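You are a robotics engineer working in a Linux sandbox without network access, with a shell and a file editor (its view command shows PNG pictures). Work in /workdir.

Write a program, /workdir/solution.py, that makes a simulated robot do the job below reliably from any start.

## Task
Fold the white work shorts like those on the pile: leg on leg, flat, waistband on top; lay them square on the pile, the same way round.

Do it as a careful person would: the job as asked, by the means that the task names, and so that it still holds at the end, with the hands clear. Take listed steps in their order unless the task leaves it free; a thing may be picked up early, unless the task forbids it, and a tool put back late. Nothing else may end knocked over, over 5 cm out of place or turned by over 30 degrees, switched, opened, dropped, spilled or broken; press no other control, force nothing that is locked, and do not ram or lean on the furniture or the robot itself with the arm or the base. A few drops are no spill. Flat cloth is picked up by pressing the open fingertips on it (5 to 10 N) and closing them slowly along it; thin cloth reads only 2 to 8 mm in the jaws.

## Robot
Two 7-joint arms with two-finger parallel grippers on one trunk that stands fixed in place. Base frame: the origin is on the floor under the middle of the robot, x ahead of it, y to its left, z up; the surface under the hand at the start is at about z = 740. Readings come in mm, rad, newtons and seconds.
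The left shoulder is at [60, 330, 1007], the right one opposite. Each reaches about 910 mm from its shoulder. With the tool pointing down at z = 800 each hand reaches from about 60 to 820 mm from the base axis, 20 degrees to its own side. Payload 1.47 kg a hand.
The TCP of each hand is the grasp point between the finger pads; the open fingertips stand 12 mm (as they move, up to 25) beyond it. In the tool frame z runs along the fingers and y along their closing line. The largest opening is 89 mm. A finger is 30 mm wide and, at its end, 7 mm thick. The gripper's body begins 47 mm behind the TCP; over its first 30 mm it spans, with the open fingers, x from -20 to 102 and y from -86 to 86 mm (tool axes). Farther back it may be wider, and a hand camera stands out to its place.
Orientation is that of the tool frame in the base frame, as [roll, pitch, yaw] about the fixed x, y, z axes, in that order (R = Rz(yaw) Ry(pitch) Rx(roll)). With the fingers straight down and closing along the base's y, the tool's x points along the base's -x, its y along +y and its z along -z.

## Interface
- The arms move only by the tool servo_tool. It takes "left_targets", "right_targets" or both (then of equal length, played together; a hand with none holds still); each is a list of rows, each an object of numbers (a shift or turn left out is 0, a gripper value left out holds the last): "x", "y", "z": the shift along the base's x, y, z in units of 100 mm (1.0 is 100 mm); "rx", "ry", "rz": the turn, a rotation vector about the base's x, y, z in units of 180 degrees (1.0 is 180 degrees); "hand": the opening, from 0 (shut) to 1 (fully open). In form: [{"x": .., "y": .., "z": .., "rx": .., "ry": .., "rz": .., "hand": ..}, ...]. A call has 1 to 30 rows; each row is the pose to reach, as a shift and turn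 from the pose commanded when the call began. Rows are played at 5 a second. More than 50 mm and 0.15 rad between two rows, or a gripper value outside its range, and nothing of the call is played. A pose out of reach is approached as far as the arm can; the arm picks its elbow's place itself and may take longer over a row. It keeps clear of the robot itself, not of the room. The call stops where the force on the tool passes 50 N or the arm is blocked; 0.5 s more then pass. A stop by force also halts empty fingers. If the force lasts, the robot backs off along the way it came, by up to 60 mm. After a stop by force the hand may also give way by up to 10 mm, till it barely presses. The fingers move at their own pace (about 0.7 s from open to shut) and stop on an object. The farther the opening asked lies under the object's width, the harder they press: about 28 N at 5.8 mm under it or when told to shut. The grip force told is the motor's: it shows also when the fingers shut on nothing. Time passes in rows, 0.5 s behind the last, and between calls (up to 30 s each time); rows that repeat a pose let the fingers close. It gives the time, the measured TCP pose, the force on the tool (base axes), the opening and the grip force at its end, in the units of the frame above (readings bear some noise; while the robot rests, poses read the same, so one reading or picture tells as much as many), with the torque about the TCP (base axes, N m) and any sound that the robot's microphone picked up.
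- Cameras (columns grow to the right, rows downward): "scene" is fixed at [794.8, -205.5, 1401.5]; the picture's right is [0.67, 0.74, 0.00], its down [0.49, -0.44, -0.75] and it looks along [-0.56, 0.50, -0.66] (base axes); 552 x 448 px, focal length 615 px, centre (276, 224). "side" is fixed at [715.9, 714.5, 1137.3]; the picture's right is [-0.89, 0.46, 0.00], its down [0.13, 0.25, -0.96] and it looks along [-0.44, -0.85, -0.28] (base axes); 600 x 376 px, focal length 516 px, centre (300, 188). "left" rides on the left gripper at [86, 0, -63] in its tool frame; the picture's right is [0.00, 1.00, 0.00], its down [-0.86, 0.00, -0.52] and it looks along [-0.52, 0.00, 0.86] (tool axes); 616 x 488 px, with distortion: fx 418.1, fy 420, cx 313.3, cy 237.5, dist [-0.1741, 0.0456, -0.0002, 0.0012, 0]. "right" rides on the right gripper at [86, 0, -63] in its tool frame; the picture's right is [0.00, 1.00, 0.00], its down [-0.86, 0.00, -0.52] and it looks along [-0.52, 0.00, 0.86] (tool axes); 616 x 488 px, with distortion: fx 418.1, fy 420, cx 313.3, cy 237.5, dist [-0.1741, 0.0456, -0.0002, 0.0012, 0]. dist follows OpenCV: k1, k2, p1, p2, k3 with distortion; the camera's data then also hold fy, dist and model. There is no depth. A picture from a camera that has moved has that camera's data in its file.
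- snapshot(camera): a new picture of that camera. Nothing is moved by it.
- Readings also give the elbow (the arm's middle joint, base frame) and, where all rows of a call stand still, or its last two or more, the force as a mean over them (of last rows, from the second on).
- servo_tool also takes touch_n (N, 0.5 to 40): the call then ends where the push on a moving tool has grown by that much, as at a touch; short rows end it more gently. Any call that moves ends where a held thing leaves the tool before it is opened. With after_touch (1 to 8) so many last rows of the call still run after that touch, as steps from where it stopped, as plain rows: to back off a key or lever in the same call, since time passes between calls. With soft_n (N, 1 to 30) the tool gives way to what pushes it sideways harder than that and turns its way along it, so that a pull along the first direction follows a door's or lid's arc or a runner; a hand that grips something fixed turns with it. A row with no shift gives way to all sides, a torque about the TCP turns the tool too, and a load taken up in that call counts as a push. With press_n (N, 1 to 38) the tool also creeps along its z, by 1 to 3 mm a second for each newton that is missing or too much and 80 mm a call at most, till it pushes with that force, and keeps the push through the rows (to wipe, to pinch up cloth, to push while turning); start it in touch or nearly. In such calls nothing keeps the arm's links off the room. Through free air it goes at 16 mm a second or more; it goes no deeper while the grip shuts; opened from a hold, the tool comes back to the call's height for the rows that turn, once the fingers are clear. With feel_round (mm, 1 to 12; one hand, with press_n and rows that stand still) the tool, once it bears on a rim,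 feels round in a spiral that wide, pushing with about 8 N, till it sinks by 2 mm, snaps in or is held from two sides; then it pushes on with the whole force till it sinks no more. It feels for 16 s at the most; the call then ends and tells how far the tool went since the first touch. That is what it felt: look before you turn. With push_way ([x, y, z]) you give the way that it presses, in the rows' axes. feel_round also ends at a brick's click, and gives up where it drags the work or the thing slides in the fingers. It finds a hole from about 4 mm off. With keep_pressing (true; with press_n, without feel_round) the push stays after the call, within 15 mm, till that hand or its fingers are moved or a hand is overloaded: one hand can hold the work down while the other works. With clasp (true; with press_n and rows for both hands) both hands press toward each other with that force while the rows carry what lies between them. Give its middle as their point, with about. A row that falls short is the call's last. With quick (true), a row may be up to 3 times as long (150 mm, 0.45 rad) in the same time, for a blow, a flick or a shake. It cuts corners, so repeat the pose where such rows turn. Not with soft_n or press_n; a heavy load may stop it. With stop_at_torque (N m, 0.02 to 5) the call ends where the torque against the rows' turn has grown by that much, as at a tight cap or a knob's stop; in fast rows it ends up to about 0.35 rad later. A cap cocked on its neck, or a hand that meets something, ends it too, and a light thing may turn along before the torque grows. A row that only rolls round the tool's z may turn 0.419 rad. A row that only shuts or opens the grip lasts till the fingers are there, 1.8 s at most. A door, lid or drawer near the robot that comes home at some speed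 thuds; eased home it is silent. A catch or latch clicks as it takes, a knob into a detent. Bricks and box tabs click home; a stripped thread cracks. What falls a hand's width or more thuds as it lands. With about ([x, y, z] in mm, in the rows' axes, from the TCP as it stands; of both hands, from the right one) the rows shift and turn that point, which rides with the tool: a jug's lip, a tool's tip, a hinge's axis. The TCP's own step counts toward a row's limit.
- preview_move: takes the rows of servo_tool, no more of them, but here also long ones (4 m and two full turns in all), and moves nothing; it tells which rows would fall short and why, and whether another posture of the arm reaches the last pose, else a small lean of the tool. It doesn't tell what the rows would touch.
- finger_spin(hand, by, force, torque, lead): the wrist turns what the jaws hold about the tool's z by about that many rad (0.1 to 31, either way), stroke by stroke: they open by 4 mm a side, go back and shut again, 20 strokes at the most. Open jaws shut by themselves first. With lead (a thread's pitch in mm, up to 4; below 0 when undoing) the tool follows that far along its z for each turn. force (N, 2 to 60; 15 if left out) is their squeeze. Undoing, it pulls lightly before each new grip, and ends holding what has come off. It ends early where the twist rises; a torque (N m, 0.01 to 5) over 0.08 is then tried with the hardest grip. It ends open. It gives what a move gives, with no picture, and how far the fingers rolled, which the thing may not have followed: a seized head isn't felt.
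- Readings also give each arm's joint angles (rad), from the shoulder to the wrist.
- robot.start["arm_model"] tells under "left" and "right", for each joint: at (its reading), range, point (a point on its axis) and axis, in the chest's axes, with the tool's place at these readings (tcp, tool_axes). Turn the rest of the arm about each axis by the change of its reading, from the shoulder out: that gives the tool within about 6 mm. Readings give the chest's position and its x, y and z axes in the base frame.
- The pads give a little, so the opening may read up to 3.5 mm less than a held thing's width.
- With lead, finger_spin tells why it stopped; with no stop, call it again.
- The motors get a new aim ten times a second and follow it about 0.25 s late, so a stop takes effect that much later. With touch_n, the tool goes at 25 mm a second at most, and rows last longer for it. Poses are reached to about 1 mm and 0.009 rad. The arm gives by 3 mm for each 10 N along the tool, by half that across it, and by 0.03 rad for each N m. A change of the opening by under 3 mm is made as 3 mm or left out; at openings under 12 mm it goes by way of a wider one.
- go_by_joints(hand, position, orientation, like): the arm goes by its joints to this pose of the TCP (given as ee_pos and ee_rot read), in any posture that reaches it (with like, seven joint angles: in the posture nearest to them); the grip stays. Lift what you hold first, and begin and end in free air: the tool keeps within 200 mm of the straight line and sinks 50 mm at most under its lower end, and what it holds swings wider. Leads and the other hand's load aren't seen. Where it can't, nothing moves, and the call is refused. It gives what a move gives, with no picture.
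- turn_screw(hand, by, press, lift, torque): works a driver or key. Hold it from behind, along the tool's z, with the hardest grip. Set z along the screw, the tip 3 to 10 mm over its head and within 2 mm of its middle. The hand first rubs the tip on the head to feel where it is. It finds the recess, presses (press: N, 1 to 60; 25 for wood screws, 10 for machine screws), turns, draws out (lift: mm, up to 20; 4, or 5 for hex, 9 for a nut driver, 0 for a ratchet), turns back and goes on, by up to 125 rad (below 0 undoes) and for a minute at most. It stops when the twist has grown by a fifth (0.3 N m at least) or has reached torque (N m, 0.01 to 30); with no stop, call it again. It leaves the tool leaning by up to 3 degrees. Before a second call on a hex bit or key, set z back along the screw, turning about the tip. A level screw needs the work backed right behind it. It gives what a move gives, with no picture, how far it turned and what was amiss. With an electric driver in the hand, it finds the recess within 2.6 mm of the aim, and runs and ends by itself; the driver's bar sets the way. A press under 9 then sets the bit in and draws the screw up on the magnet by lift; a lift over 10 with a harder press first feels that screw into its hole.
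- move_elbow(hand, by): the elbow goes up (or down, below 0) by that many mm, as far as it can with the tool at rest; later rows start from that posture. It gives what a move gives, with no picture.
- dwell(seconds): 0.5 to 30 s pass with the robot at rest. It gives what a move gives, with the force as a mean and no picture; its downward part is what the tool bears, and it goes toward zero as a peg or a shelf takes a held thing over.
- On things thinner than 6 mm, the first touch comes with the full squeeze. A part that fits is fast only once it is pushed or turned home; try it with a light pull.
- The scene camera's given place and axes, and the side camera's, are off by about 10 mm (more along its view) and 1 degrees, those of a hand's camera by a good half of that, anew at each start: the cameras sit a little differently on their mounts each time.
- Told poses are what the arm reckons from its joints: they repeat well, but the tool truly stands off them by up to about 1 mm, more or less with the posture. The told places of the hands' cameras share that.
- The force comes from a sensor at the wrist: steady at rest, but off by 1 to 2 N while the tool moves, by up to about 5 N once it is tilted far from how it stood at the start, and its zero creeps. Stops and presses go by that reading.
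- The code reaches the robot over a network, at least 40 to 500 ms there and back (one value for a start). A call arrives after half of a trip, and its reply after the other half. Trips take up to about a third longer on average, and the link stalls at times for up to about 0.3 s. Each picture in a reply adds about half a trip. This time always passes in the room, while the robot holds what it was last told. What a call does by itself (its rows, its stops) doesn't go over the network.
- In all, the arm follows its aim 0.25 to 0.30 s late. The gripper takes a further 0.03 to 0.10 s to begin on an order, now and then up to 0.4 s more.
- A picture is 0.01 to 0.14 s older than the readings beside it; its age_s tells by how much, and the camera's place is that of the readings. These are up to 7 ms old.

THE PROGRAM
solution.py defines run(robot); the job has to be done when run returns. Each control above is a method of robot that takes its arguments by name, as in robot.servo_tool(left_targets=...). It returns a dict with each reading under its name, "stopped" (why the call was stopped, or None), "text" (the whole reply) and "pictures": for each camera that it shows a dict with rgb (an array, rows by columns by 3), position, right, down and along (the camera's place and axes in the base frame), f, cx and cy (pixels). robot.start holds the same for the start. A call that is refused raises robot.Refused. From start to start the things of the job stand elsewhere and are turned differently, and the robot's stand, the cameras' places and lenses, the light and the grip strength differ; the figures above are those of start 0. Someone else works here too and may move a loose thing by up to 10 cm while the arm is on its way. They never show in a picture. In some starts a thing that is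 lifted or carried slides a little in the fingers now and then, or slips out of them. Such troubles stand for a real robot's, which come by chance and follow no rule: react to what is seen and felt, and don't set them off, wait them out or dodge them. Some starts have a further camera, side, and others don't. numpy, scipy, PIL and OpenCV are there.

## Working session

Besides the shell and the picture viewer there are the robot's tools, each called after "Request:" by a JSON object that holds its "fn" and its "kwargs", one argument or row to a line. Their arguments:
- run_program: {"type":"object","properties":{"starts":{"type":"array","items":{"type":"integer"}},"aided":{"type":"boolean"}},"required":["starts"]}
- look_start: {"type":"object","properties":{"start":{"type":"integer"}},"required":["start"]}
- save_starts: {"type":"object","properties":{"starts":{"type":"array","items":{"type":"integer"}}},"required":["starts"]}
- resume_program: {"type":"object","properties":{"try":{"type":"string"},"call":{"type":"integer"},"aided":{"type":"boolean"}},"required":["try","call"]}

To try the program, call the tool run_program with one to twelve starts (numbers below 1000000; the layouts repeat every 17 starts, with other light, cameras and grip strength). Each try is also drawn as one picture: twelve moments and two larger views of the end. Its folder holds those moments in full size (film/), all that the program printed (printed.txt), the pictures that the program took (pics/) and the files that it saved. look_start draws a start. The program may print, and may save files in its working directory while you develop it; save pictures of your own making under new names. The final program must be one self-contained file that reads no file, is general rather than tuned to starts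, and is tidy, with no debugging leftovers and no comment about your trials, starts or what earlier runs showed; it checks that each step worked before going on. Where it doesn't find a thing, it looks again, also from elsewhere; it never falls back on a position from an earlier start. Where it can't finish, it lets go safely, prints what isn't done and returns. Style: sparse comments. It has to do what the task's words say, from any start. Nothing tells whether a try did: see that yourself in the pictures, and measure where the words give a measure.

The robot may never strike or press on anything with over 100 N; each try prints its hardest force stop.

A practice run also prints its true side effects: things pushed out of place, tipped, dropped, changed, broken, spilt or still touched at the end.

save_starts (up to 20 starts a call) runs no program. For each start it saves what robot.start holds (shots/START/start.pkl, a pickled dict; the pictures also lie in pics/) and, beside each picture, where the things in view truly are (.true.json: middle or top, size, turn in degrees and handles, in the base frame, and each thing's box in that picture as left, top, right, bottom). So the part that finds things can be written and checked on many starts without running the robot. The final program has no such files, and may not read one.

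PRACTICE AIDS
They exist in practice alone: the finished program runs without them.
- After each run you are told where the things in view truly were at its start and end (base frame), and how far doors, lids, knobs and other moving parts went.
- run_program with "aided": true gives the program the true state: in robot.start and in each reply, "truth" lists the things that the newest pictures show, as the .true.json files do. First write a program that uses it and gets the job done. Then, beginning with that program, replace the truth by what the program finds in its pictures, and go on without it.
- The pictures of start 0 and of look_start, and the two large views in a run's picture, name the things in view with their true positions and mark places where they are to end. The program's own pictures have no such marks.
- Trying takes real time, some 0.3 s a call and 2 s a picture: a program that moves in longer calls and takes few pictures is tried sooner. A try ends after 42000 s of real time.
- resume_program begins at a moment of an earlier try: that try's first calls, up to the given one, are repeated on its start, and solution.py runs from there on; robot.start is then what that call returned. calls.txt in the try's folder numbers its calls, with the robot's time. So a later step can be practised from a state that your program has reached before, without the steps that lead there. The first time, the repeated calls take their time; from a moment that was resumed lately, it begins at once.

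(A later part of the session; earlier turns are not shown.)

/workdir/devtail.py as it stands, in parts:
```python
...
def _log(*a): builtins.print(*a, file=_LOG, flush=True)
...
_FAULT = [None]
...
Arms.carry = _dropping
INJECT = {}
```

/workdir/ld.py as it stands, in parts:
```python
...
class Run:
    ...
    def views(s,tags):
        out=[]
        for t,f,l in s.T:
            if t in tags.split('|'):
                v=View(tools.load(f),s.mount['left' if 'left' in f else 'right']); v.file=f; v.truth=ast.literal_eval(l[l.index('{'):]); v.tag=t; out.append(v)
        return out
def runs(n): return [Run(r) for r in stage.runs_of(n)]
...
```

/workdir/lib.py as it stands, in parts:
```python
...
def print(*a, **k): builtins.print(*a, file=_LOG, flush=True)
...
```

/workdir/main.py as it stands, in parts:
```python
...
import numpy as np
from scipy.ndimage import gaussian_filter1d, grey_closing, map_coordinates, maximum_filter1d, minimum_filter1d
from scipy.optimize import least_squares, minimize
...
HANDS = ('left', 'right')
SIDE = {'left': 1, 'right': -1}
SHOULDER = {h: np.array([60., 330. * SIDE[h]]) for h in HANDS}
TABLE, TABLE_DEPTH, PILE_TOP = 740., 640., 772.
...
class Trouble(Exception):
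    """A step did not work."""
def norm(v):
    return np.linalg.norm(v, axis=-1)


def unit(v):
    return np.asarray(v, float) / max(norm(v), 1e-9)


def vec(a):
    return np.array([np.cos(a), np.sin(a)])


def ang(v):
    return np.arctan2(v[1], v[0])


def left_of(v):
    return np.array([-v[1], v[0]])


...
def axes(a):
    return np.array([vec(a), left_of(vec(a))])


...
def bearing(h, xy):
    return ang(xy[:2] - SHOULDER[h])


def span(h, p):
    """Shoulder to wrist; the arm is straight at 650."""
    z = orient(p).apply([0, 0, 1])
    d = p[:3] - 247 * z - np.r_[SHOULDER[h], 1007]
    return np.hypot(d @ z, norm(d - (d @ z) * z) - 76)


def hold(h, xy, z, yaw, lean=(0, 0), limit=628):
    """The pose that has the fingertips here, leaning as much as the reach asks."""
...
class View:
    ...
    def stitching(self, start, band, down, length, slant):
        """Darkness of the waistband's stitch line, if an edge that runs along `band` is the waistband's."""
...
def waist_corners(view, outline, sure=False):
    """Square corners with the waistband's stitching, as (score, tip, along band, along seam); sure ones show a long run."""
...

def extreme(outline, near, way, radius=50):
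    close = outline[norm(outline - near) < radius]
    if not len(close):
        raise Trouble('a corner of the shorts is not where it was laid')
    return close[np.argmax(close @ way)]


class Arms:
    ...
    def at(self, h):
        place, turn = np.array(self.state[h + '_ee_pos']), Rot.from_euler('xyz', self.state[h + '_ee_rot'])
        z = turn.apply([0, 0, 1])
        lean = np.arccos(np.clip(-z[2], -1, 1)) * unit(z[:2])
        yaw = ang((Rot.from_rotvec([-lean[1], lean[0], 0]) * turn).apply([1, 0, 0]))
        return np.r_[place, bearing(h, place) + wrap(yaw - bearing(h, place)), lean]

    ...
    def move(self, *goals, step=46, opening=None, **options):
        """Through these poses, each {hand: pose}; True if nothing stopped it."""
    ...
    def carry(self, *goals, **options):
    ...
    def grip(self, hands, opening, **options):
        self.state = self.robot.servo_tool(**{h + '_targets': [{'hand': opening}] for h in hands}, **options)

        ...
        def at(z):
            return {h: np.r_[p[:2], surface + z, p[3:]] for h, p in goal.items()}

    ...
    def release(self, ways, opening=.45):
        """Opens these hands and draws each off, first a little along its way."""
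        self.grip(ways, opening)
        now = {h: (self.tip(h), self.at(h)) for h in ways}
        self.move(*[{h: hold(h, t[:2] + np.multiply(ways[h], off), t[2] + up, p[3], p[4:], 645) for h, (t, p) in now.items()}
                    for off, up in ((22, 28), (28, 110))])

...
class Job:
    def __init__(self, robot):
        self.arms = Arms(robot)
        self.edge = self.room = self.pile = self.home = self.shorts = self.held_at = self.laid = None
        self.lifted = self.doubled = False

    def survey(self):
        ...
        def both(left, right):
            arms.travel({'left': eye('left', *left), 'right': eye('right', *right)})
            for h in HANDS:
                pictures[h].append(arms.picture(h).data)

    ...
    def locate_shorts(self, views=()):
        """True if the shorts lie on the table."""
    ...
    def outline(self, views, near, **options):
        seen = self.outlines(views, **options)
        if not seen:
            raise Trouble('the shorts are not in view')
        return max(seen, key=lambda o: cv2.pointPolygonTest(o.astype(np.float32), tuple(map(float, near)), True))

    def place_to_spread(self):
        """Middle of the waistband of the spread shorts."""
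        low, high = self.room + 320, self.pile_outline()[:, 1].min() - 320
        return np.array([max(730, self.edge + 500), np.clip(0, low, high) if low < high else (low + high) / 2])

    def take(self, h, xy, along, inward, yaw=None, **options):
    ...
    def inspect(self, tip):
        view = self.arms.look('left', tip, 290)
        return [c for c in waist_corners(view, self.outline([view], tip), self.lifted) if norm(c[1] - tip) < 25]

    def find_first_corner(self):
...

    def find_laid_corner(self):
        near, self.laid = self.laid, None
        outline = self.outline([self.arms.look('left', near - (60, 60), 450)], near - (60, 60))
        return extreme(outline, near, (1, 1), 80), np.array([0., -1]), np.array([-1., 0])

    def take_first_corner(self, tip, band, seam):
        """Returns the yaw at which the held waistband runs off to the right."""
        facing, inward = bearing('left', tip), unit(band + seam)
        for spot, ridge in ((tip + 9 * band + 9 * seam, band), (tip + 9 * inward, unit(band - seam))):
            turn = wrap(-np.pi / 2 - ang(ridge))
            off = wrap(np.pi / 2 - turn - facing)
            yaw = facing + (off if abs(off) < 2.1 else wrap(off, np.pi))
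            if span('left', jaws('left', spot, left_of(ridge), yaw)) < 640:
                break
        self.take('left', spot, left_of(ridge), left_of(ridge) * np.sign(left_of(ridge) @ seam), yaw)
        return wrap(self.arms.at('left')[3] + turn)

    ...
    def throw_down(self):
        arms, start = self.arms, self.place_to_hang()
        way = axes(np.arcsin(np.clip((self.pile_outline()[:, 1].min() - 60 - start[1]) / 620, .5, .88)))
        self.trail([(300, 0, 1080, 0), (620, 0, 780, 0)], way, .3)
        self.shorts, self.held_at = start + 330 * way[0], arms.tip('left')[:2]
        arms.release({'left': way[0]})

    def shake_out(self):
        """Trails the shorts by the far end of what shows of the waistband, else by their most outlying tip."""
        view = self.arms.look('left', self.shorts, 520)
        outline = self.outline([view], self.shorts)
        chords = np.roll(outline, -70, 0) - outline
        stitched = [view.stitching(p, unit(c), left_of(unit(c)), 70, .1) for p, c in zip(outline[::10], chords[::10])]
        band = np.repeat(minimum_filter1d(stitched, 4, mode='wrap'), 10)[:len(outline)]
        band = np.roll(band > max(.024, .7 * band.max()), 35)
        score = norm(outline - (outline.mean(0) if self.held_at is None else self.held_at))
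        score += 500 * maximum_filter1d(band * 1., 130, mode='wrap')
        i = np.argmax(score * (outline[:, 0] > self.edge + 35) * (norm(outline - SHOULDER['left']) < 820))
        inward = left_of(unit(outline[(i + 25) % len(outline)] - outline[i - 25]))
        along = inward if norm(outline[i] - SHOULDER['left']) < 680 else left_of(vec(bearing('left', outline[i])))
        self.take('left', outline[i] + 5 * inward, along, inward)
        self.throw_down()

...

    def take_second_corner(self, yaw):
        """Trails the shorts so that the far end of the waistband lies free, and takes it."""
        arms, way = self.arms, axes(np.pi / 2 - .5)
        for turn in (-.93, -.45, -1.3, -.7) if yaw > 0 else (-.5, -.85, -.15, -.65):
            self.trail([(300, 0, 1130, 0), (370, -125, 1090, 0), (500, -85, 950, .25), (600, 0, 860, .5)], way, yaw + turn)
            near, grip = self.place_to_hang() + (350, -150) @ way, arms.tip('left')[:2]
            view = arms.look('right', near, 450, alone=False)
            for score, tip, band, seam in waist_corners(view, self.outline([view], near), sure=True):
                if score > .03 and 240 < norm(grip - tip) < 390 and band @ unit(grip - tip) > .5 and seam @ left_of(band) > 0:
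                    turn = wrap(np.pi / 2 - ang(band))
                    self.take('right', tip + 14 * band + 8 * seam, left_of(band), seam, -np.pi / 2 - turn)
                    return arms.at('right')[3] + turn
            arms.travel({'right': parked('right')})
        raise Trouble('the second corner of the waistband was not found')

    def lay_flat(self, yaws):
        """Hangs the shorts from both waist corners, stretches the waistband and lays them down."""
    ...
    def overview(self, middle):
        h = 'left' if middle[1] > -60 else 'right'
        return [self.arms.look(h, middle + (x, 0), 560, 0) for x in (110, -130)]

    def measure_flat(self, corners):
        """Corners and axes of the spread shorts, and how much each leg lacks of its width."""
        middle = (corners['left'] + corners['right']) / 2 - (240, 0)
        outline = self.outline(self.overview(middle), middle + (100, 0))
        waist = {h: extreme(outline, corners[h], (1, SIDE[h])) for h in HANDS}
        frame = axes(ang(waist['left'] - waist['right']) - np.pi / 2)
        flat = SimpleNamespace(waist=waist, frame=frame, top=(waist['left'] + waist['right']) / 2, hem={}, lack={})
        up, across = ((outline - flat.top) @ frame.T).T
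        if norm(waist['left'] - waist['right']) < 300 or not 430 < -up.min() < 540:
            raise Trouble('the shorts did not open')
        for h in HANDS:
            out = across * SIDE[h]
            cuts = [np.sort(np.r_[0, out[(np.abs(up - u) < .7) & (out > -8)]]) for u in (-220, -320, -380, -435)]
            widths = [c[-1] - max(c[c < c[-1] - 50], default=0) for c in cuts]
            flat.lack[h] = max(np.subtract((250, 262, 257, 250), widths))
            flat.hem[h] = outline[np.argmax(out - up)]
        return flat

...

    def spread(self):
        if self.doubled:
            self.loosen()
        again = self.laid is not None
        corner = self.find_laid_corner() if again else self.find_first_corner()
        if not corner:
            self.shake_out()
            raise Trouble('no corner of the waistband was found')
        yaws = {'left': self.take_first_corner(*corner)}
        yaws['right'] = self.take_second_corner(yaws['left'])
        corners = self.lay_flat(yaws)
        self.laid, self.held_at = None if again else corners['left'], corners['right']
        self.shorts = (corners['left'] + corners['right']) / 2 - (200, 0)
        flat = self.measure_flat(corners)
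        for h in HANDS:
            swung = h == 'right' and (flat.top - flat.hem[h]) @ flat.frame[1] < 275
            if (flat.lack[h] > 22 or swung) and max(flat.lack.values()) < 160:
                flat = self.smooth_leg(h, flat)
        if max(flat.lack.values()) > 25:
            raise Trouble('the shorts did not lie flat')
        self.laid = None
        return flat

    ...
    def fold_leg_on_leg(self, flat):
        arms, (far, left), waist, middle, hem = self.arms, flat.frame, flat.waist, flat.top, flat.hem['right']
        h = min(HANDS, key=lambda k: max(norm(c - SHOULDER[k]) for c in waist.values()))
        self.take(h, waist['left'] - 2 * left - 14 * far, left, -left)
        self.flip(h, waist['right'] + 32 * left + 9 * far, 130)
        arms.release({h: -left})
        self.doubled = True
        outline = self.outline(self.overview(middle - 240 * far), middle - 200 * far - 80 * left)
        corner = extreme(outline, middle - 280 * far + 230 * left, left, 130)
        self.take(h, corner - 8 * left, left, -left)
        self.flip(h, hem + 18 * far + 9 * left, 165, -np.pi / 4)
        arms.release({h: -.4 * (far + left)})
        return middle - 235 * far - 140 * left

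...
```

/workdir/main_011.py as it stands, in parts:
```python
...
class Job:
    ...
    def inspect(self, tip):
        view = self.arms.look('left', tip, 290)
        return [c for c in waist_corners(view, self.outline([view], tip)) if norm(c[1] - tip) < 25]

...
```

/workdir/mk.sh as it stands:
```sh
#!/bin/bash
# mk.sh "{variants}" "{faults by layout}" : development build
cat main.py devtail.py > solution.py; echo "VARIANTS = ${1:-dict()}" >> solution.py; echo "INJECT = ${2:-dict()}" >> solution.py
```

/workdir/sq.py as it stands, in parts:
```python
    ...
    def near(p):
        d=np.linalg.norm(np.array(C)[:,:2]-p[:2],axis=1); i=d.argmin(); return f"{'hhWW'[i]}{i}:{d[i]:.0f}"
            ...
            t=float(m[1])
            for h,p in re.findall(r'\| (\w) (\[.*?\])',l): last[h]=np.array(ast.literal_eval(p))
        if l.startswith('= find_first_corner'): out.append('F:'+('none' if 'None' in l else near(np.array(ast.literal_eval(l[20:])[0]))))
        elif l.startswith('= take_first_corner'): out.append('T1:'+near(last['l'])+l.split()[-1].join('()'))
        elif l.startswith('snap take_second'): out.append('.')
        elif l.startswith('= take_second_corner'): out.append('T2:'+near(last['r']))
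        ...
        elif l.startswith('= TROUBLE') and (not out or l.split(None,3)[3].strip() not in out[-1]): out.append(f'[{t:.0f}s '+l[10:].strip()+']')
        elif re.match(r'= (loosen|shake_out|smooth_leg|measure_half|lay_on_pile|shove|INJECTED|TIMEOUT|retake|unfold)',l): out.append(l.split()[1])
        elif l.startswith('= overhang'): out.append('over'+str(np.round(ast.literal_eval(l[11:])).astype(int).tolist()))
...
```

View /workdir/pics/s1.png

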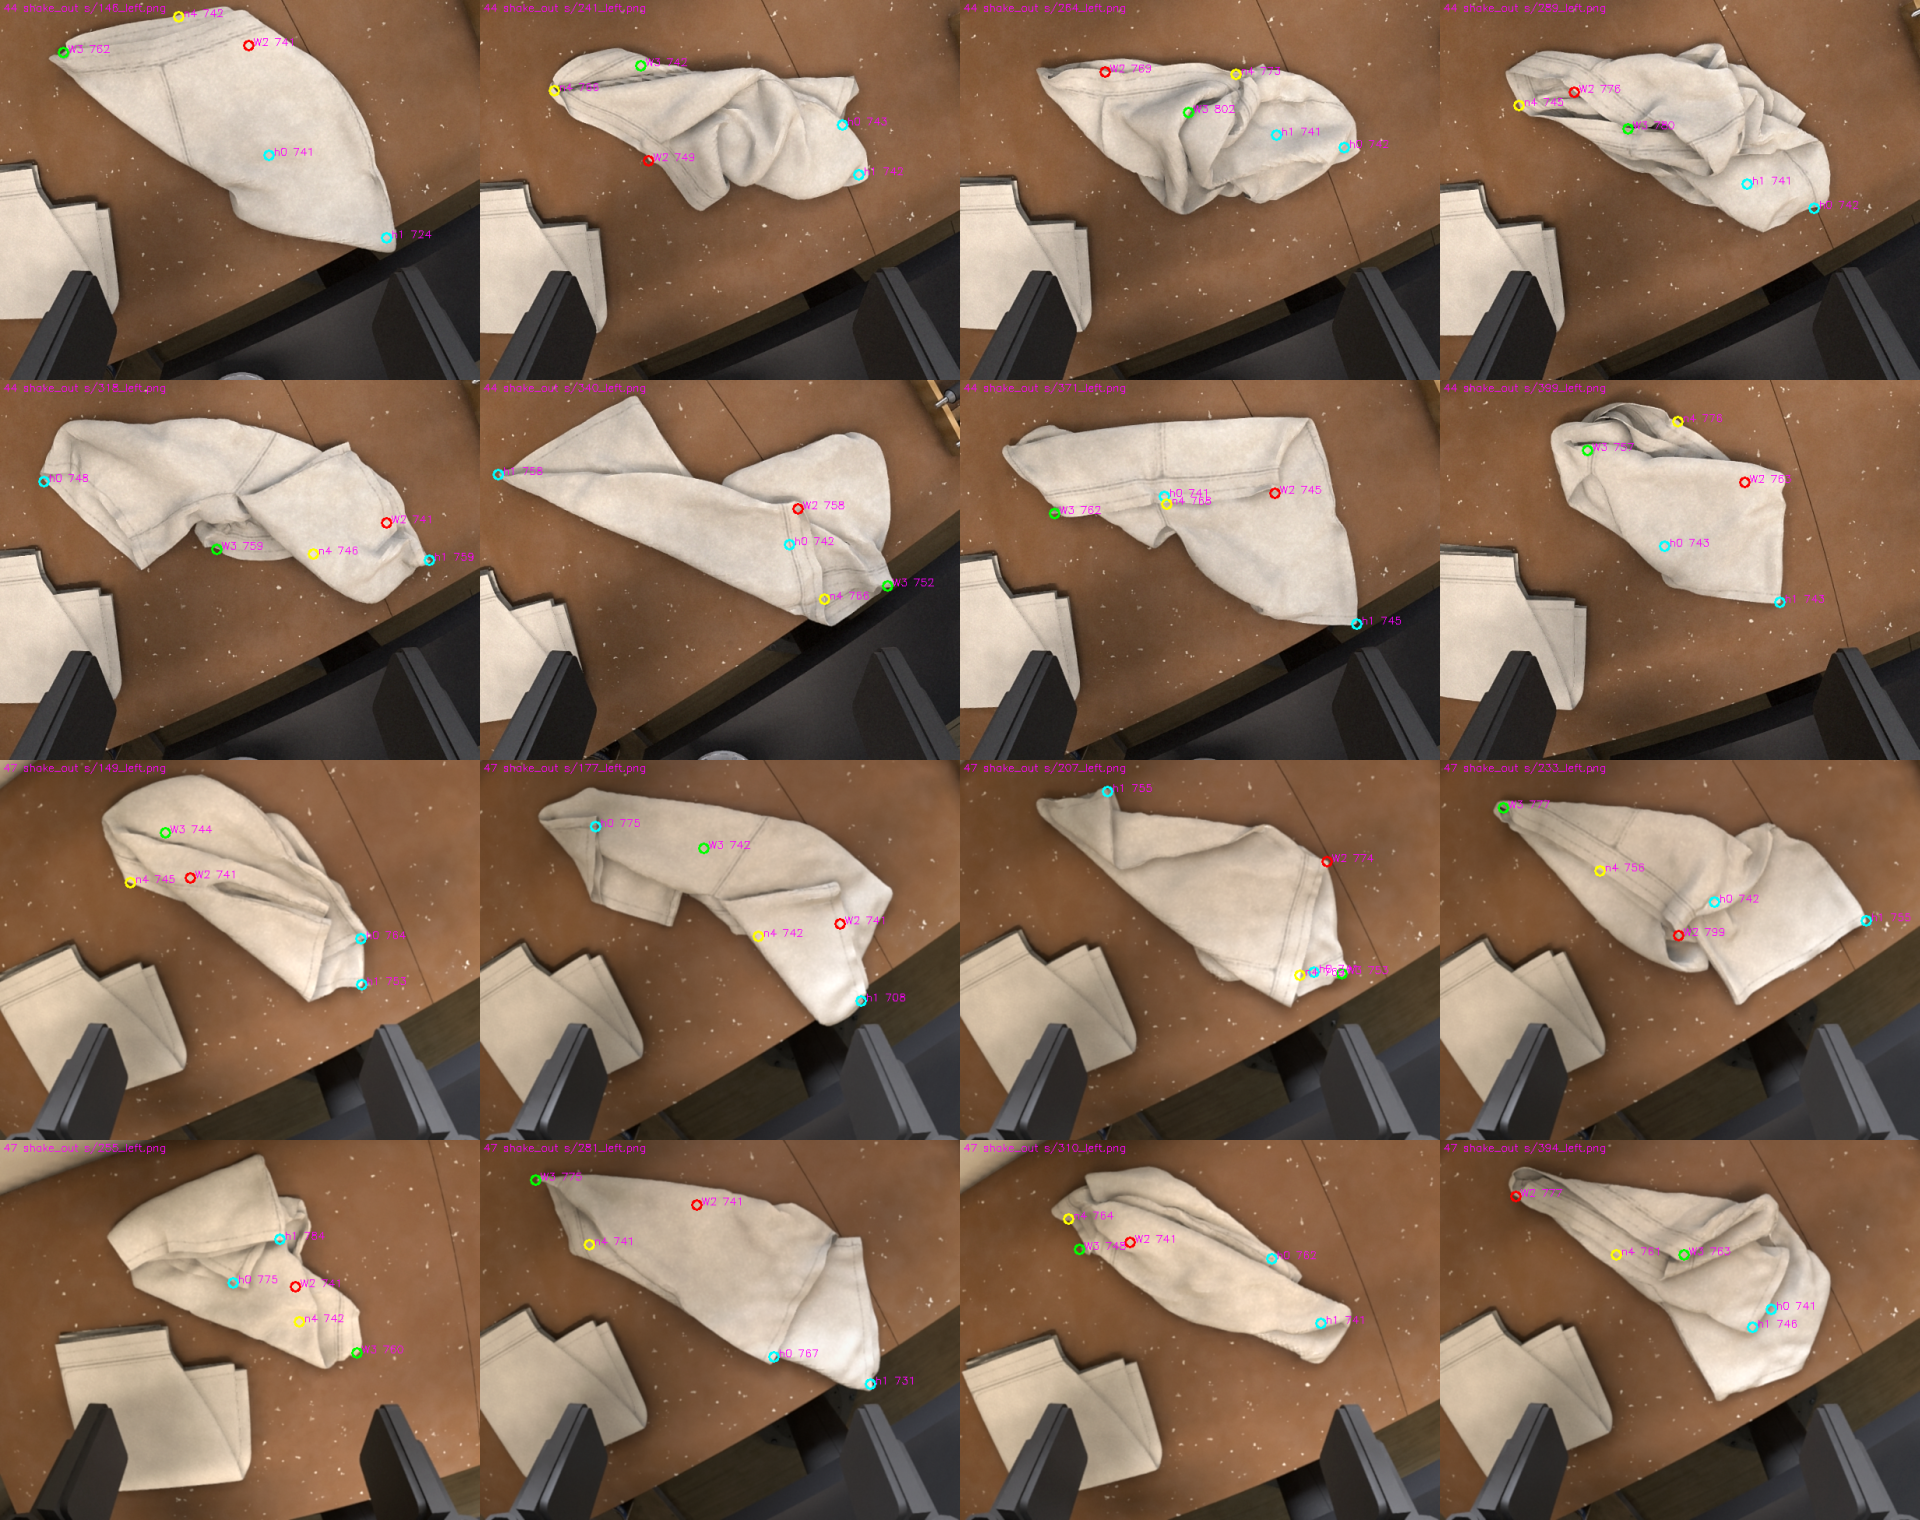

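```bash
cd /workdir && cat > q2.py <<'E'
import sys
from ld import *
for n in ('011','012'):
  for R in runs(n):
    vs=R.views('measure_flat')[::2][:2]
    for v in vs:
        C=np.array(v.truth['own_corners']); o=R.job.outline([v],C[2:,:2].mean(0)-(100,0))
        out=[]
        for s,tip,b,d in waist_corners(v,o)[:4]:
            k=norm(C[:,:2]-tip).argmin(); out.append(f"{'hhWW'[k]}{k}:{norm(C[k,:2]-tip):.0f} s{s:.2f} L{v.stitching(tip,b,d,70,.3):.3f} b{np.round(b,1)}")
        print(R.k,' | '.join(out))
E
python3 q2.py | cut -c1-200; sed -n 1,200p fl.py
```

```text
23 W3:8 s0.52 L0.038 b[-0.2 -1. ] | h0:210 s0.33 L0.002 b[-0.  1.] | h0:210 s0.08 L0.002 b[ 1.  -0.1] | h1:225 s0.06 L0.002 b[ 0.5 -0.8]
24 W3:6 s0.20 L0.059 b[ 0. -1.] | W3:6 s0.10 L0.003 b[-1. -0.] | h0:206 s0.09 L0.003 b[0.1 1. ] | h0:206 s0.03 L0.003 b[ 1. -0.]
24 W3:4 s0.34 L0.003 b[-1.  -0.2] | h0:207 s0.14 L0.005 b[0.1 1. ] | W2:11 s0.03 L0.054 b[0.2 1. ] | W2:11 s0.03 L0.003 b[-0.9  0.4]
29 W3:7 s0.79 L0.043 b[ 0. -1.] | h0:227 s0.03 L0.001 b[0.1 1. ] | W3:7 s0.02 L0.004 b[-1.   0.2] | h1:209 s0.02 L0.001 b[ 1.  -0.1]
29 W3:3 s0.41 L0.003 b[-1.  -0.1] | h0:230 s0.22 L0.002 b[-0.  1.] | h1:216 s0.05 L0.001 b[1.  0.1] | W3:3 s0.03 L0.049 b[ 0.1 -1. ]
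30 W3:8 s0.58 L0.046 b[ 0.2 -1. ] | h1:223 s0.38 L0.002 b[ 0.8 -0.6] | W3:8 s0.33 L0.002 b[-1.   0.1] | h0:227 s0.08 L0.003 b[0.1 1. ]
30 h0:227 s0.11 L0.008 b[ 1. -0.] | W3:7 s0.07 L0.002 b[-1.  -0.2] | h0:227 s0.02 L0.003 b[0.1 1. ] | h1:252 s0.01 L0.006 b[1.  0.2]
31 W2:6 s0.18 L0.022 b[-0.2  1. ] | W3:7 s0.13 L0.037 b[ 0.1 -1. ] | W2:6 s0.10 L0.006 b[-1.  -0.2] | h0:224 s0.10 L0.000 b[0. 1.]
31 W3:4 s0.43 L0.006 b[-1.  -0.2] | W2:7 s0.06 L0.027 b[-0.1  1. ] | h0:225 s0.03 L0.001 b[0.1 1. ] | W2:7 s0.02 L0.006 b[-1.  -0.1]
34 W3:9 s0.61 L0.043 b[-0. -1.] | h0:213 s0.50 L0.003 b[ 1.  -0.1] | W2:7 s0.14 L0.056 b[-0.2  1. ] | h0:213 s0.06 L0.003 b[-0.1  1. ]
34 W3:8 s0.81 L0.049 b[-0. -1.] | h1:224 s0.12 L0.002 b[ 0.4 -0.9] | h0:214 s0.11 L0.004 b[ 1. -0.] | W2:9 s0.07 L0.055 b[-0.3  1. ]
37 h0:217 s0.37 L0.002 b[-0.  1.] | h0:217 s0.12 L0.003 b[ 1.  -0.1] | W3:8 s0.04 L0.000 b[-0.9  0.5] | h1:220 s0.03 L0.003 b[1.  0.1]
39 W3:9 s0.53 L0.051 b[ 0. -1.] | h1:216 s0.35 L0.009 b[1. 0.] | h0:225 s0.18 L0.004 b[0.1 1. ] | W3:9 s0.14 L0.002 b[-1.   0.3]
39 W3:6 s0.19 L0.056 b[ 0. -1.] | W3:6 s0.14 L0.006 b[-1.  0.] | W2:7 s0.02 L0.047 b[-0.  1.] | h0:226 s0.02 L0.003 b[0.2 1. ]
43 W3:12 s0.76 L0.032 b[ 0.2 -1. ] | W3:12 s0.07 L0.002 b[-1.  0.] | W2:13 s0.05 L0.042 b[0.1 1. ] | W2:13 s0.02 L0.006 b[-1.   0.2]
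43 W3:10 s0.18 L0.059 b[ 0.1 -1. ] | W2:8 s0.17 L0.047 b[-0.  1.] | W2:8 s0.03 L0.003 b[-1. -0.] | h1:249 s0.03 L0.002 b[-0. -1.]
45 h0:18 s0.32 L0.038 b[-0.  1.] | h0:243 s0.30 L0.001 b[ 1.  -0.1] | W3:37 s0.23 L0.019 b[-1.  -0.2] | W3:37 s0.09 L0.006 b[ 0.1 -1. ]
45 W3:38 s0.22 L0.023 b[-1.   0.1] | W3:38 s0.11 L0.002 b[-0. -1.] | h1:63 s0.06 L0.001 b[-0.1  1. ] | h1:63 s0.05 L0.006 b[ 1.  -0.2]
50 W3:6 s0.77 L0.058 b[-0.1 -1. ] | W2:3 s0.61 L0.053 b[0.1 1. ] | W2:3 s0.22 L0.002 b[-1.   0.1] | h0:235 s0.10 L0.004 b[-0.  1.]
35 W3:4 s0.57 L0.046 b[ 0.1 -1. ] | W2:12 s0.32 L0.026 b[0.2 1. ] | h0:230 s0.19 L0.002 b[-0.2  1. ] | W2:12 s0.18 L0.005 b[-1. -0.]
35 W3:3 s0.37 L0.003 b[-1.  -0.2] | W2:11 s0.35 L0.028 b[0.2 1. ] | W2:11 s0.08 L0.004 b[-1. -0.] | h0:231 s0.08 L0.006 b[1.  0.2]
36 h1:15 s0.30 L0.003 b[ 1.  -0.2] | W2:116 s0.26 L0.006 b[-0.8  0.5] | W2:103 s0.18 L0.043 b[-0.  1.] | h1:46 s0.04 L0.001 b[0.1 1. ]
36 W2:113 s0.31 L0.004 b[-0.7  0.7] | W2:102 s0.25 L0.055 b[0.3 0.9] | W3:116 s0.10 L0.013 b[-0.4 -0.9] | W2:102 s0.09 L0.003 b[-1.   0.1]
41 W3:8 s0.65 L0.049 b[ 0. -1.] | W2:6 s0.32 L0.044 b[0.1 1. ] | h0:223 s0.14 L0.005 b[0.1 1. ] | W3:8 s0.12 L0.005 b[-1.   0.3]
42 W3:5 s0.46 L0.041 b[ 0.1 -1. ] | h1:201 s0.20 L0.001 b[1.  0.2] | W2:14 s0.20 L0.032 b[0. 1.] | W3:5 s0.02 L0.001 b[-1.   0.2]
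42 W3:4 s0.14 L0.002 b[-1.  -0.2] | h0:208 s0.10 L0.003 b[1.  0.1] | h0:208 s0.02 L0.002 b[-0.  1.] | W3:4 s0.00 L0.047 b[ 0.2 -1. ]
44 W3:13 s0.31 L0.018 b[ 0.4 -0.9] | W3:13 s0.26 L0.004 b[-1.  -0.1] | h1:237 s0.10 L0.005 b[1.  0.1] | h0:235 s0.01 L0.002 b[0.3 1. ]
47 W3:12 s0.47 L0.013 b[ 0.4 -0.9] | W3:12 s0.20 L0.001 b[-1.  -0.1] | h1:240 s0.19 L0.005 b[-0.1 -1. ] | W2:24 s0.15 L0.043 b[-0.2  1. ]
49 W3:9 s0.17 L0.032 b[ 0.3 -1. ] | h0:223 s0.08 L0.002 b[0.2 1. ] | W2:16 s0.04 L0.047 b[0.1 1. ] | W3:9 s0.02 L0.004 b[-1.   0.2]
54 W2:9 s0.12 L0.050 b[0. 1.] | W2:9 s0.06 L0.003 b[-1.   0.1] | h1:250 s0.06 L0.004 b[-0.2 -1. ] | h0:228 s0.00 L0.003 b[0.2 1. ]
54 W2:10 s0.11 L0.052 b[-0.  1.] | W2:10 s0.06 L0.003 b[-1.   0.1] | h0:248 s0.06 L0.003 b[0. 1.] | h0:248 s0.05 L0.003 b[1. 0.]
62 W2:7 s0.10 L0.049 b[0.1 1. ] | W2:7 s0.07 L0.004 b[-1.   0.2] | h0:241 s0.07 L0.003 b[-0.1  1. ] | W3:7 s0.05 L0.002 b[-0.9  0.5]
62 W2:6 s0.07 L0.047 b[0. 1.] | W2:6 s0.06 L0.001 b[-1.   0.1] | h0:241 s0.01 L0.004 b[0.2 1. ] | h0:241 s0.01 L0.002 b[ 1. -0.]
71 W2:5 s0.42 L0.028 b[0.2 1. ] | W2:5 s0.11 L0.003 b[-1.  -0.1] | h0:241 s0.07 L0.001 b[ 1. -0.] | h1:220 s0.04 L0.002 b[1.  0.2]
79 W3:8 s0.11 L0.001 b[-0.9  0.3] | h0:242 s0.06 L0.002 b[1.  0.1] | h0:242 s0.02 L0.002 b[-0.  1.] | h1:230 s0.00 L0.005 b[ 0.9 -0.3]
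import sys
from ld import *
ims=[]
for R in runs(sys.argv[1]):
    vs=R.views(sys.argv[2])
    lacks=re.findall(r'= measure_flat .*lack: (.*?)\}',R.log)
    print(R.k,R.var,lacks)
    lim=int(sys.argv[3]) if len(sys.argv)>3 else 99
    for i in range(0,min(len(vs)-1,2*lim),2):
        c=R.job.edge; x=max(730,c+500)
        mid=(vs[i].points([[308,200]],740)[0]+vs[i+1].points([[308,200]],740)[0])/2
        im=patch(vs[i:i+2],mid,np.eye(2),np.arange(330,-330,-2.),np.arange(390,-390,-2.))
        ims.append(label(im,f'{R.k} {R.var[-24:]} #{i//2}'))
tools.save('pics/s1.png',tools.grid(ims,4 if len(ims)<17 else 5,390,330))
```

```bash
cd /workdir && cat > ed13.py <<'E'
s=open('main_012.py').read()
def rep(a,b,n=1):
    global s
    assert s.count(a)==n,(a,s.count(a))
    s=s.replace(a,b)
def cut(a,b,new):
    global s
    i=s.index(a); j=s.index(b,i); s=s[:i]+new+s[j:]
rep("self.edge = self.room = self.pile = self.home = self.shorts = self.held_at = self.laid = None\n        self.lifted = self.doubled = False",
    "self.edge = self.room = self.pile = self.home = self.shorts = None\n        self.lifted = self.retaken = False")
rep("self.outline([view], tip), self.lifted)","self.outline([view], tip))")
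cut("    def find_laid_corner(self):","    def take_first_corner(","")
rep("        self.shorts, self.held_at = start + 330 * way[0], arms.tip('left')[:2]\n","        self.shorts = start + 330 * way[0]\n")
cut("    def shake_out(self):","    def take_second_corner(",'''    def take_tip(self, h, outline, i):
        inward = left_of(unit(outline[(i + 25) % len(outline)] - outline[i - 25]))
        along = inward if norm(outline[i] - SHOULDER[h]) < 680 else left_of(vec(bearing(h, outline[i])))
        self.take(h, outline[i] + 8 * inward, along, inward)

    def open_out(self, outline):
        """Stretches the shorts between their farthest tip and the one opposite, and lays them down toward the robot.

        Repeated, this brings the hems into the hands, and the waistband comes to lie free at the far side."""
        arms, y, self.lifted = self.arms, self.place_to_spread()[1], True
        usable = (outline[:, 0] > self.edge + 15) & (np.minimum(*[norm(outline - s) for s in SHOULDER.values()]) < 800)
        far = np.argmax(outline[:, 0] * usable)
        other = np.argmax(norm((outline - outline[far]) * (.6, 1)) * usable)
        ends = dict(zip(HANDS, sorted((far, other), key=lambda i: -outline[i, 1])))
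        chord = outline[ends['left']] - outline[ends['right']]
        self.take_tip('left', outline, ends['left'])
        if chord[1] < 200 or norm(outline[ends['right']] - SHOULDER['right']) > 830:
            return self.throw_down()
        self.take_tip('right', outline, ends['right'])
        yaws = {h: arms.at(h)[3] + np.pi / 2 - ang(chord) for h in HANDS}
        x, half = min(self.edge + 540, 790), min(norm(chord) / 2, 265)

        def both(x, z, half):
            return {h: hold(h, np.array([x, y + SIDE[h] * half]), z, yaws[h], limit=622) for h in HANDS}

        arms.carry({h: hold(h, arms.tip(h)[:2], 870, arms.at(h)[3]) for h in HANDS}, both(x - 250, 1260, half - 15))
        arms.move(both(x - 250, 1260, 280), step=5, touch_n=5)
        half = (arms.tip('left') - arms.tip('right'))[1] / 2 - 5
        arms.carry(both(x, 1260, half), both(x, 1235, half), both(x - 300, 950, half), both(self.edge + 45, 768, half))
        arms.release({h: (-.5, SIDE[h]) for h in HANDS})
        self.shorts = np.array([self.edge + 260, y])

    def take_off_pile(self):
        spot = self.pile[:2] + (10, 0) @ axes(self.pile[2])
        self.take('left', spot, left_of(vec(bearing('left', spot))), np.zeros(2), opening=.4, surface=PILE_TOP)
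        self.throw_down()

    def retake_waist(self):
        """Takes both waist corners of shorts that have been lifted before, once these lie free."""
        if not self.locate_shorts():
            self.take_off_pile()
        views = self.overview(self.shorts)
        outline = self.outline(views, self.shorts)
        corners = waistband(views[0], outline)
        if not corners or self.retaken:
            self.retaken = False
            self.open_out(outline)
            raise Trouble('the waistband did not come free')
        far, left = axes(ang(corners['left'] - corners['right']) - np.pi / 2)
        self.retaken = True
        for h in HANDS:
            self.take(h, corners[h] - 12 * SIDE[h] * left - 8 * far, far, -far, ang(far) + SIDE[h] * np.pi / 2)
        return {h: self.arms.at(h)[3] - ang(far) for h in HANDS}

''')
cut("    def spread(self):","        for h in HANDS:\n            swung",'''    def take_waist(self):
        corner = self.find_first_corner()
        if not corner:
            self.open_out(self.outline(self.overview(self.shorts), self.shorts))
            raise Trouble('no corner of the waistband was found')
        yaw = self.take_first_corner(*corner)
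        return {'left': yaw, 'right': self.take_second_corner(yaw)}

    def spread(self):
        corners = self.lay_flat(self.retake_waist() if self.lifted else self.take_waist())
        self.shorts = (corners['left'] + corners['right']) / 2 - (240, 0)
        flat = self.measure_flat(corners)
''')
rep("        self.laid = None\n        return flat","        return flat")
rep("        self.doubled = True\n","")
rep("def extreme(outline",'''def waistband(view, outline):
    """The corners of the waistband, if it is the far edge of this outline."""
    left, right = (np.argmax(outline @ (1, .8 * SIDE[h])) for h in HANDS)
    edge = np.roll(outline, -right, 0)[:(left - right) % len(outline) + 1]
    if not 270 < norm(edge[-1] - edge[0]) < len(edge) < 420:
        return None
    starts = np.linspace(12, len(edge) - 83, 5).astype(int)
    runs = [unit(edge[i + 70] - edge[i]) for i in starts]
    if np.median([view.stitching(edge[i], run, left_of(run), 70, .1) for i, run in zip(starts, runs)]) > .02:
        return {'left': edge[-1], 'right': edge[0]}


def extreme(outline''')
rep("map_coordinates, maximum_filter1d, minimum_filter1d","map_coordinates, maximum_filter1d")
open('main.py','w').write(s)
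E
python3 ed13.py && cat > q3.py <<'E'
import sys
from ld import *
for n in sys.argv[1].split(','):
  for R in runs(n):
    out=[]
    for v in R.views(sys.argv[2])[::int(sys.argv[3])]:
        if 'own_corners' not in v.truth: continue
        C=np.array(v.truth['own_corners']); outline=R.job.outline([v],C[2:,:2].mean(0)-(100,0))
        left, right = (np.argmax(outline @ (1, .8 * SIDE[h])) for h in HANDS)
        edge = np.roll(outline, -right, 0)[:(left - right) % len(outline) + 1]
        if len(edge)<100: out.append('short'); continue
        starts = np.linspace(12, len(edge) - 83, 5).astype(int); rs = [unit(edge[i + 70] - edge[i]) for i in starts]
        st=[v.stitching(edge[i], run, left_of(run), 70, .1) for i, run in zip(starts, rs)]
        d=[norm(C[2:,:2]-e).min() for e in (edge[-1],edge[0])]
        out.append(f"[{'Y' if waistband(v,outline) else '-'} err{d[0]:.0f},{d[1]:.0f} w{norm(edge[-1]-edge[0]):.0f}/{len(edge)} {np.round(np.array(st)*1000).astype(int)}]")
    print(R.k,' '.join(out[:3]))
E
python3 q3.py 011,012 measure_flat 2 | cut -c1-200; python3 q3.py 012 shake_out 1 | cut -c1-220
```

```text
23 [Y err11,5 w369/379 [48 48 50 41 49]]
24 [Y err6,11 w384/392 [47 52 55 47 64]] [Y err4,9 w378/385 [50 49 19 24 59]]
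29 [Y err8,9 w368/376 [34 50 46 43 53]] [Y err3,7 w367/374 [34 48 49 44 52]]
30 [Y err8,9 w382/389 [46 45 17 24 49]] [Y err5,8 w375/381 [52 44 12 19 52]]
31 [Y err9,5 w380/387 [36 35 17 20 44]] [Y err4,6 w372/377 [36 21 19  8 32]] [Y err31,55 w322/330 [26 33 16 31  3]]
34 [Y err10,5 w366/376 [59 50 49 52 53]] [Y err9,6 w363/373 [58 50 49 49 55]]
37 [Y err6,4 w356/362 [43 42 49 27 52]]
38 
39 [Y err11,6 w382/389 [45 50 47 43 56]] [Y err7,5 w377/384 [46 51 36 38 59]]
43 [Y err12,8 w380/386 [48 51 18 16 51]] [Y err8,7 w371/377 [51 46 16  9 37]] [Y err4,11 w377/387 [55 62 63 65 57]]
45 [- err36,397 w432/447 [14  3  4  2  4]] [- err37,384 w419/434 [41  6  1  2  1]]
50 [Y err8,3 w379/384 [55 59 49 45 62]]
35 [Y err6,10 w384/392 [24 40 20 22 54]] [- err3,10 w379/385 [15 10 16 11 39]]
36 [Y err120,105 w345/354 [56 49 51 51 40]] [Y err125,102 w348/363 [58 40 50 44  8]]
41 [Y err9,6 w378/386 [49 57 54 43 54]]
42 [Y err7,13 w377/383 [43 25 19 16 37]] [Y err3,11 w372/378 [39 18 20 10 35]]
44 [Y err13,16 w380/389 [54 51 19 18 40]]
47 [Y err11,23 w380/385 [39 38 23 12 30]]
49 [Y err10,13 w381/388 [46 51 16 24 50]]
54 [Y err3,8 w365/374 [48 50 56 31 61]] [Y err4,9 w369/377 [50 49 53 30 59]] [Y err10,7 w355/360 [49 48 43 22 33]]
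55 
62 [Y err6,4 w362/368 [50 47 53 24 56]] [Y err11,3 w350/355 [42 35 17 20 24]] [Y err8,6 w361/373 [47 48 53 25 33]]
71 [Y err7,4 w361/367 [42 42 49 29 58]]
79 [Y err7,5 w358/364 [48 47 52 41 59]]
35 
36 [- err28,78 w415/436 [0 2 2 5 3]] [- err341,246 w579/637 [2 2 3 3 3]] [- err202,256 w671/735 [1 2 2 3 3]]
41 
42 
44 [- err33,66 w289/305 [ 9 21 37  7  1]] [- err150,326 w474/512 [20  2  3  1  1]] [- err120,181 w412/429 [13  6 36 19 41]]
47 [- err106,104 w169/176 [1 4 3 1 0]] [- err280,208 w99/103 [21 22 20 22 21]] [- err467,351 w126/133 [2 1 1 0 1]]
49 
54 
55 [- err22,95 w379/405 [ 0  1 27 36 19]]
62 
71 
79 
```

```bash
cd /workdir && python3 - <<'E'
s=open('main.py').read()
a="            self.take(h, corners[h] - 12 * SIDE[h] * left - 8 * far, far, -far, ang(far) + SIDE[h] * np.pi / 2)\n"
assert a in s
s=s.replace(a,"            self.take(h, corners[h] - 3 * SIDE[h] * left - 14 * far, left, -SIDE[h] * left)\n")
s=s.replace("if np.median([view.stitching(edge[i], run, left_of(run), 70, .1) for i, run in zip(starts, runs)]) > .02:","if np.median([view.stitching(edge[i], run, left_of(run), 70, .1) for i, run in zip(starts, runs)]) > .014:")
s=s.replace("< len(edge) < 420:","< len(edge) < 430:").replace("if not 270 < norm(edge[-1] - edge[0]) < len","if not 290 < norm(edge[-1] - edge[0]) < len")
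open('main.py','w').write(s)
d=open('devtail.py').read()
d=d.replace("INJECT = {}\n",'''_ffc = Job.find_first_corner
def _no_corner(self):
    if _FAULT[0] == 'heap': _FAULT[0] = None; _log('= INJECTED heap'); return None
    return _ffc(self)
Job.find_first_corner = _no_corner
_tsc = Job.take_second_corner
def _fall(self, yaw):
    if _FAULT[0] == 'fall':
        _FAULT[0] = None; _log('= INJECTED fall'); self.lifted = True; a = self.arms
        a.carry({'left': hold('left', a.tip('left')[:2], 870, a.at('left')[3])}, {'left': hold('left', self.place_to_spread() - (260, 0), 1330, yaw - .9)})
        a.grip(['left'], .3); a.grip(['left'], 0); raise Trouble('fell')
    return _tsc(self, yaw)
Job.take_second_corner = _fall
STOP_FLAT = False
_spread = Job.spread
def _stop(self):
    r = _spread(self)
    if STOP_FLAT and _FAULT[0] is None: _log('= SPREAD_DONE'); raise TimeoutError
    return r
Job.spread = _stop
INJECT = {}
''')
open('devtail.py','w').write(d)
q=open('sq.py').read()
q=q.replace("(loosen|shake_out|","(loosen|open_out|throw_down|take_off_pile|retake_waist|SPREAD_DONE|shake_out|")
q=q.replace("        elif l.startswith('snap take_second')","        elif l.startswith('= take_tip'): out.append('tip:'+near(last[hand]))\n        elif l.startswith('snap take_second')")
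q=q.replace("last[h]=np.array(ast.literal_eval(p))","last[h]=np.array(ast.literal_eval(p)); hand=h")
open('sq.py','w').write(q)
E
./mk.sh "dict()" "{0:'heap',3:'heap',5:'heap',8:'heap',13:'heap',4:'hang',7:'hang',6:'fall',14:'fall',10:'flat',12:'half',9:'half'}"; echo "STOP_FLAT = True; LIMIT = 7200; SPY = ('open_out',)" >> solution.py; cat dry2.py; timeout 250 python3 dry2.py 012 47 2>&1 | tail -n 12 | cut -c1-200
```

```text
import sys, runpy, numpy as np, tools, dry, ld, itertools
for k in map(int,sys.argv[2:]):
    G=runpy.run_path('solution.py'); G=G['run'].__globals__
    R=ld.Run(f'runs/{sys.argv[1]}_start{k}'); P={}
    for t,f,l in R.T: P.setdefault(t,[]).append(f)
    P.setdefault('find_first_corner',P.get('take_first_corner')); P.setdefault('find_laid_corner',P['measure_flat'][:1]); P.setdefault('shake_out',P['find_first_corner'])
    last={t:(v[:2] if t in('measure_flat',) else v) for t,v in P.items()}; C={t:itertools.cycle(v) for t,v in last.items()}
    class D(dry.Dry):
        def snapshot(s,camera):
            if camera in ('side','scene'): return {}
            tag=G['_STACK'][-1]; f=next(C.get(tag,C['locate_pile']))
            if tag=='inspect':
                p=np.array(s.cur['left_ee_pos']); f=min(P[tag],key=lambda f:np.linalg.norm(tools.load(f)['position']-p))
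            return {'pictures':{camera:tools.load(f)},'text':'','stopped':None}
    G['run'](D(k%17)); print(''.join(l[:330].rstrip()+'\n' for l in open('log.txt') if l[0] in '=v' and 'waist_c' not in l and 'inspect' not in l and 'None' not in l and 'mount' not in l))
= TROUBLE retake_waist the waistband did not come free
= TROUBLE spread the waistband did not come free
= TROUBLE fold the waistband did not come free
= locate_shorts True
= TROUBLE retake_waist the waistband did not come free
= TROUBLE spread the waistband did not come free
= TROUBLE fold the waistband did not come free
= locate_shorts True
= TROUBLE retake_waist the waistband did not come free
= TROUBLE spread the waistband did not come free
= TROUBLE fold the waistband did not come free
```

```bash
cd /workdir && sed -i "s/P.setdefault('shake_out',P\['find_first_corner'\])/P.setdefault('shake_out',P['find_first_corner']); P.setdefault('retake_waist',P['shake_out'][:2]+P['measure_flat'][:2]); P.setdefault('take_waist',P['find_first_corner'][:1])/" dry2.py && timeout 280 python3 dry2.py 012 47 44 2>&1 | grep -v "find_pile\|table_edge\|locate" | cut -c1-170 | head -40; cat > q4.py <<'E'
from main import *
for edge in (190,260,340):
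  for y in (-170,0,170):
    x=min(edge+540,790); out=[]
    for xx,z,half in ((x-250,1260,150),(x-250,1260,280),(x,1260,275),(x,1235,150),(x-300,950,275),(edge+45,768,275),(edge+45,768,150)):
        ps=[hold(h,np.array([xx,y+SIDE[h]*half]),z,0,limit=622) for h in HANDS]
        out.append('/'.join(f"{span(h,p):.0f}({norm(p[4:]):.1f})" for h,p in zip(HANDS,ps)))
    print(edge,y,' '.join(out))
E
python3 q4.py; grep -h "= table_edge" runs/01[12]*/log.txt | awk 'NR%2==0{print $3}' | sort -n | uniq -c | tr '\n' ' '
```

```text
dev time limit
variant FAULT heap
= INJECTED heap
= TROUBLE take_waist no corner of the waistband was found
= TROUBLE spread no corner of the waistband was found
= TROUBLE fold no corner of the waistband was found
= TROUBLE retake_waist the waistband did not come free
= TROUBLE spread the waistband did not come free
= TROUBLE fold the waistband did not come free
= retake_waist {left: -0.0, right: 0.0}
= lay_flat {left: [846.0, 69.15], right: [846.0, -334.85]}
= measure_flat {waist: {left: [850.31, 50.62], right: [857.11, -329.73]}, frame: [[1.0, 0.02], [-0.02, 1.0]], top: [853.71, -139.55], hem: {left: [394.14, 113.07], right:
= spread {waist: {left: [850.31, 50.62], right: [857.11, -329.73]}, frame: [[1.0, 0.02], [-0.02, 1.0]], top: [853.71, -139.55], hem: {left: [394.14, 113.07], right: [386.
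= SPREAD_DONE
= TIMEOUT

dev time limit
variant FAULT flat
= TROUBLE take_waist no corner of the waistband was found
= TROUBLE spread no corner of the waistband was found
= TROUBLE fold no corner of the waistband was found
= TROUBLE retake_waist the waistband did not come free
= TROUBLE spread the waistband did not come free
= TROUBLE fold the waistband did not come free
= retake_waist {left: 0.0, right: 0.0}
= lay_flat {left: [746.0, 224.16], right: [746.0, -179.84]}
= measure_flat {waist: {left: [745.6, 206.98], right: [750.91, -173.37]}, frame: [[1.0, 0.01], [-0.01, 1.0]], top: [748.25, 16.81], hem: {left: [282.87, 263.7], right: [2
= INJECTED flat
= TROUBLE spread injected
= TROUBLE fold injected
= TROUBLE retake_waist the waistband did not come free
= TROUBLE spread the waistband did not come free
= TROUBLE fold the waistband did not come free
= retake_waist {left: 0.0, right: 0.0}
= lay_flat {left: [746.0, 224.16], right: [746.0, -179.84]}
= measure_flat {waist: {left: [745.6, 206.98], right: [750.91, -173.37]}, frame: [[1.0, 0.01], [-0.01, 1.0]], top: [748.25, 16.81], hem: {left: [282.87, 263.7], right: [2
= spread {waist: {left: [745.6, 206.98], right: [750.91, -173.37]}, frame: [[1.0, 0.01], [-0.01, 1.0]], top: [748.25, 16.81], hem: {left: [282.87, 263.7], right: [287.11,
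= SPREAD_DONE
= TIMEOUT

190 -170 619(0.3)/619(0.0) 622(0.1)/621(0.1) 614(0.8)/618(0.7) 615(0.8)/619(0.6) 415(0.0)/377(0.0) 211(0.0)/137(0.0) 317(0.0)/104(0.0)
190 0 619(0.1)/619(0.1) 620(0.0)/620(0.0) 621(0.6)/621(0.6) 620(0.6)/620(0.6) 366(0.0)/366(0.0) 112(0.0)/112(0.0) 178(0.0)/178(0.0)
190 170 619(0.0)/619(0.3) 621(0.1)/622(0.1) 618(0.7)/614(0.8) 619(0.6)/615(0.8) 377(0.0)/415(0.0) 137(0.0)/211(0.0) 104(0.0)/317(0.0)
260 -170 617(0.5)/618(0.2) 616(0.3)/619(0.2) 621(0.9)/616(0.8) 620(1.0)/617(0.8) 461(0.0)/426(0.0) 258(0.0)/197(0.0) 353(0.0)/172(0.0)
260 0 622(0.2)/622(0.2) 619(0.2)/619(0.2) 618(0.8)/618(0.8) 619(0.8)/619(0.8) 416(0.0)/416(0.0) 178(0.0)/178(0.0) 230(0.0)/230(0.0)
260 170 618(0.2)/617(0.5) 619(0.2)/616(0.3) 616(0.8)/621(0.9) 617(0.8)/620(1.0) 426(0.0)/461(0.0) 197(0.0)/258(0.0) 172(0.0)/353(0.0)
340 -170 617(0.5)/618(0.2) 616(0.3)/619(0.2) 621(0.9)/616(0.8) 620(1.0)/617(0.8) 461(0.0)/426(0.0) 321(0.0)/270(0.0) 403(0.0)/251(0.0)
340 0 622(0.2)/622(0.2) 619(0.2)/619(0.2) 618(0.8)/618(0.8) 619(0.8)/619(0.8) 416(0.0)/416(0.0) 255(0.0)/255(0.0) 297(0.0)/297(0.0)
340 170 618(0.2)/617(0.5) 619(0.2)/616(0.3) 616(0.8)/621(0.9) 617(0.8)/620(1.0) 426(0.0)/461(0.0) 270(0.0)/321(0.0) 251(0.0)/403(0.0)
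      1 192.0       5 194.0       2 196.0       5 244.0       5 246.0       1 294.0       3 296.0       1 344.0       1 346.0 
```

```bash
cd /workdir && python3 - <<'E'
s=open('main.py').read()
s=s.replace("x, half = min(self.edge + 540, 790), min(norm(chord) / 2, 265)","x, end, half = min(self.edge + 560, 790), max(self.edge + 45, 310), min(norm(chord) / 2, 265)")
s=s.replace("both(self.edge + 45, 768, half))","both(end, 768, half))").replace("self.shorts = np.array([self.edge + 260, y])","self.shorts = np.array([end + 220, y])")
open('main.py','w').write(s)
E
cp main.py main_013.py; ./mk.sh "dict()" "{0:'heap',3:'heap',5:'heap',8:'heap',13:'heap',4:'hang',7:'hang',6:'fall',14:'fall',10:'flat',12:'half',9:'half'}"; echo "STOP_FLAT = True; LIMIT = 7200; SPY = ('open_out',)" >> solution.py; timeout 280 python3 dry2.py 012 47 2>&1 | tail -n 4 | cut -c1-120
```

```text
= spread {waist: {left: [850.31, 50.62], right: [857.11, -329.73]}, frame: [[1.0, 0.02], [-0.02, 1.0]], top: [853.71, -1
= SPREAD_DONE
= TIMEOUT
```

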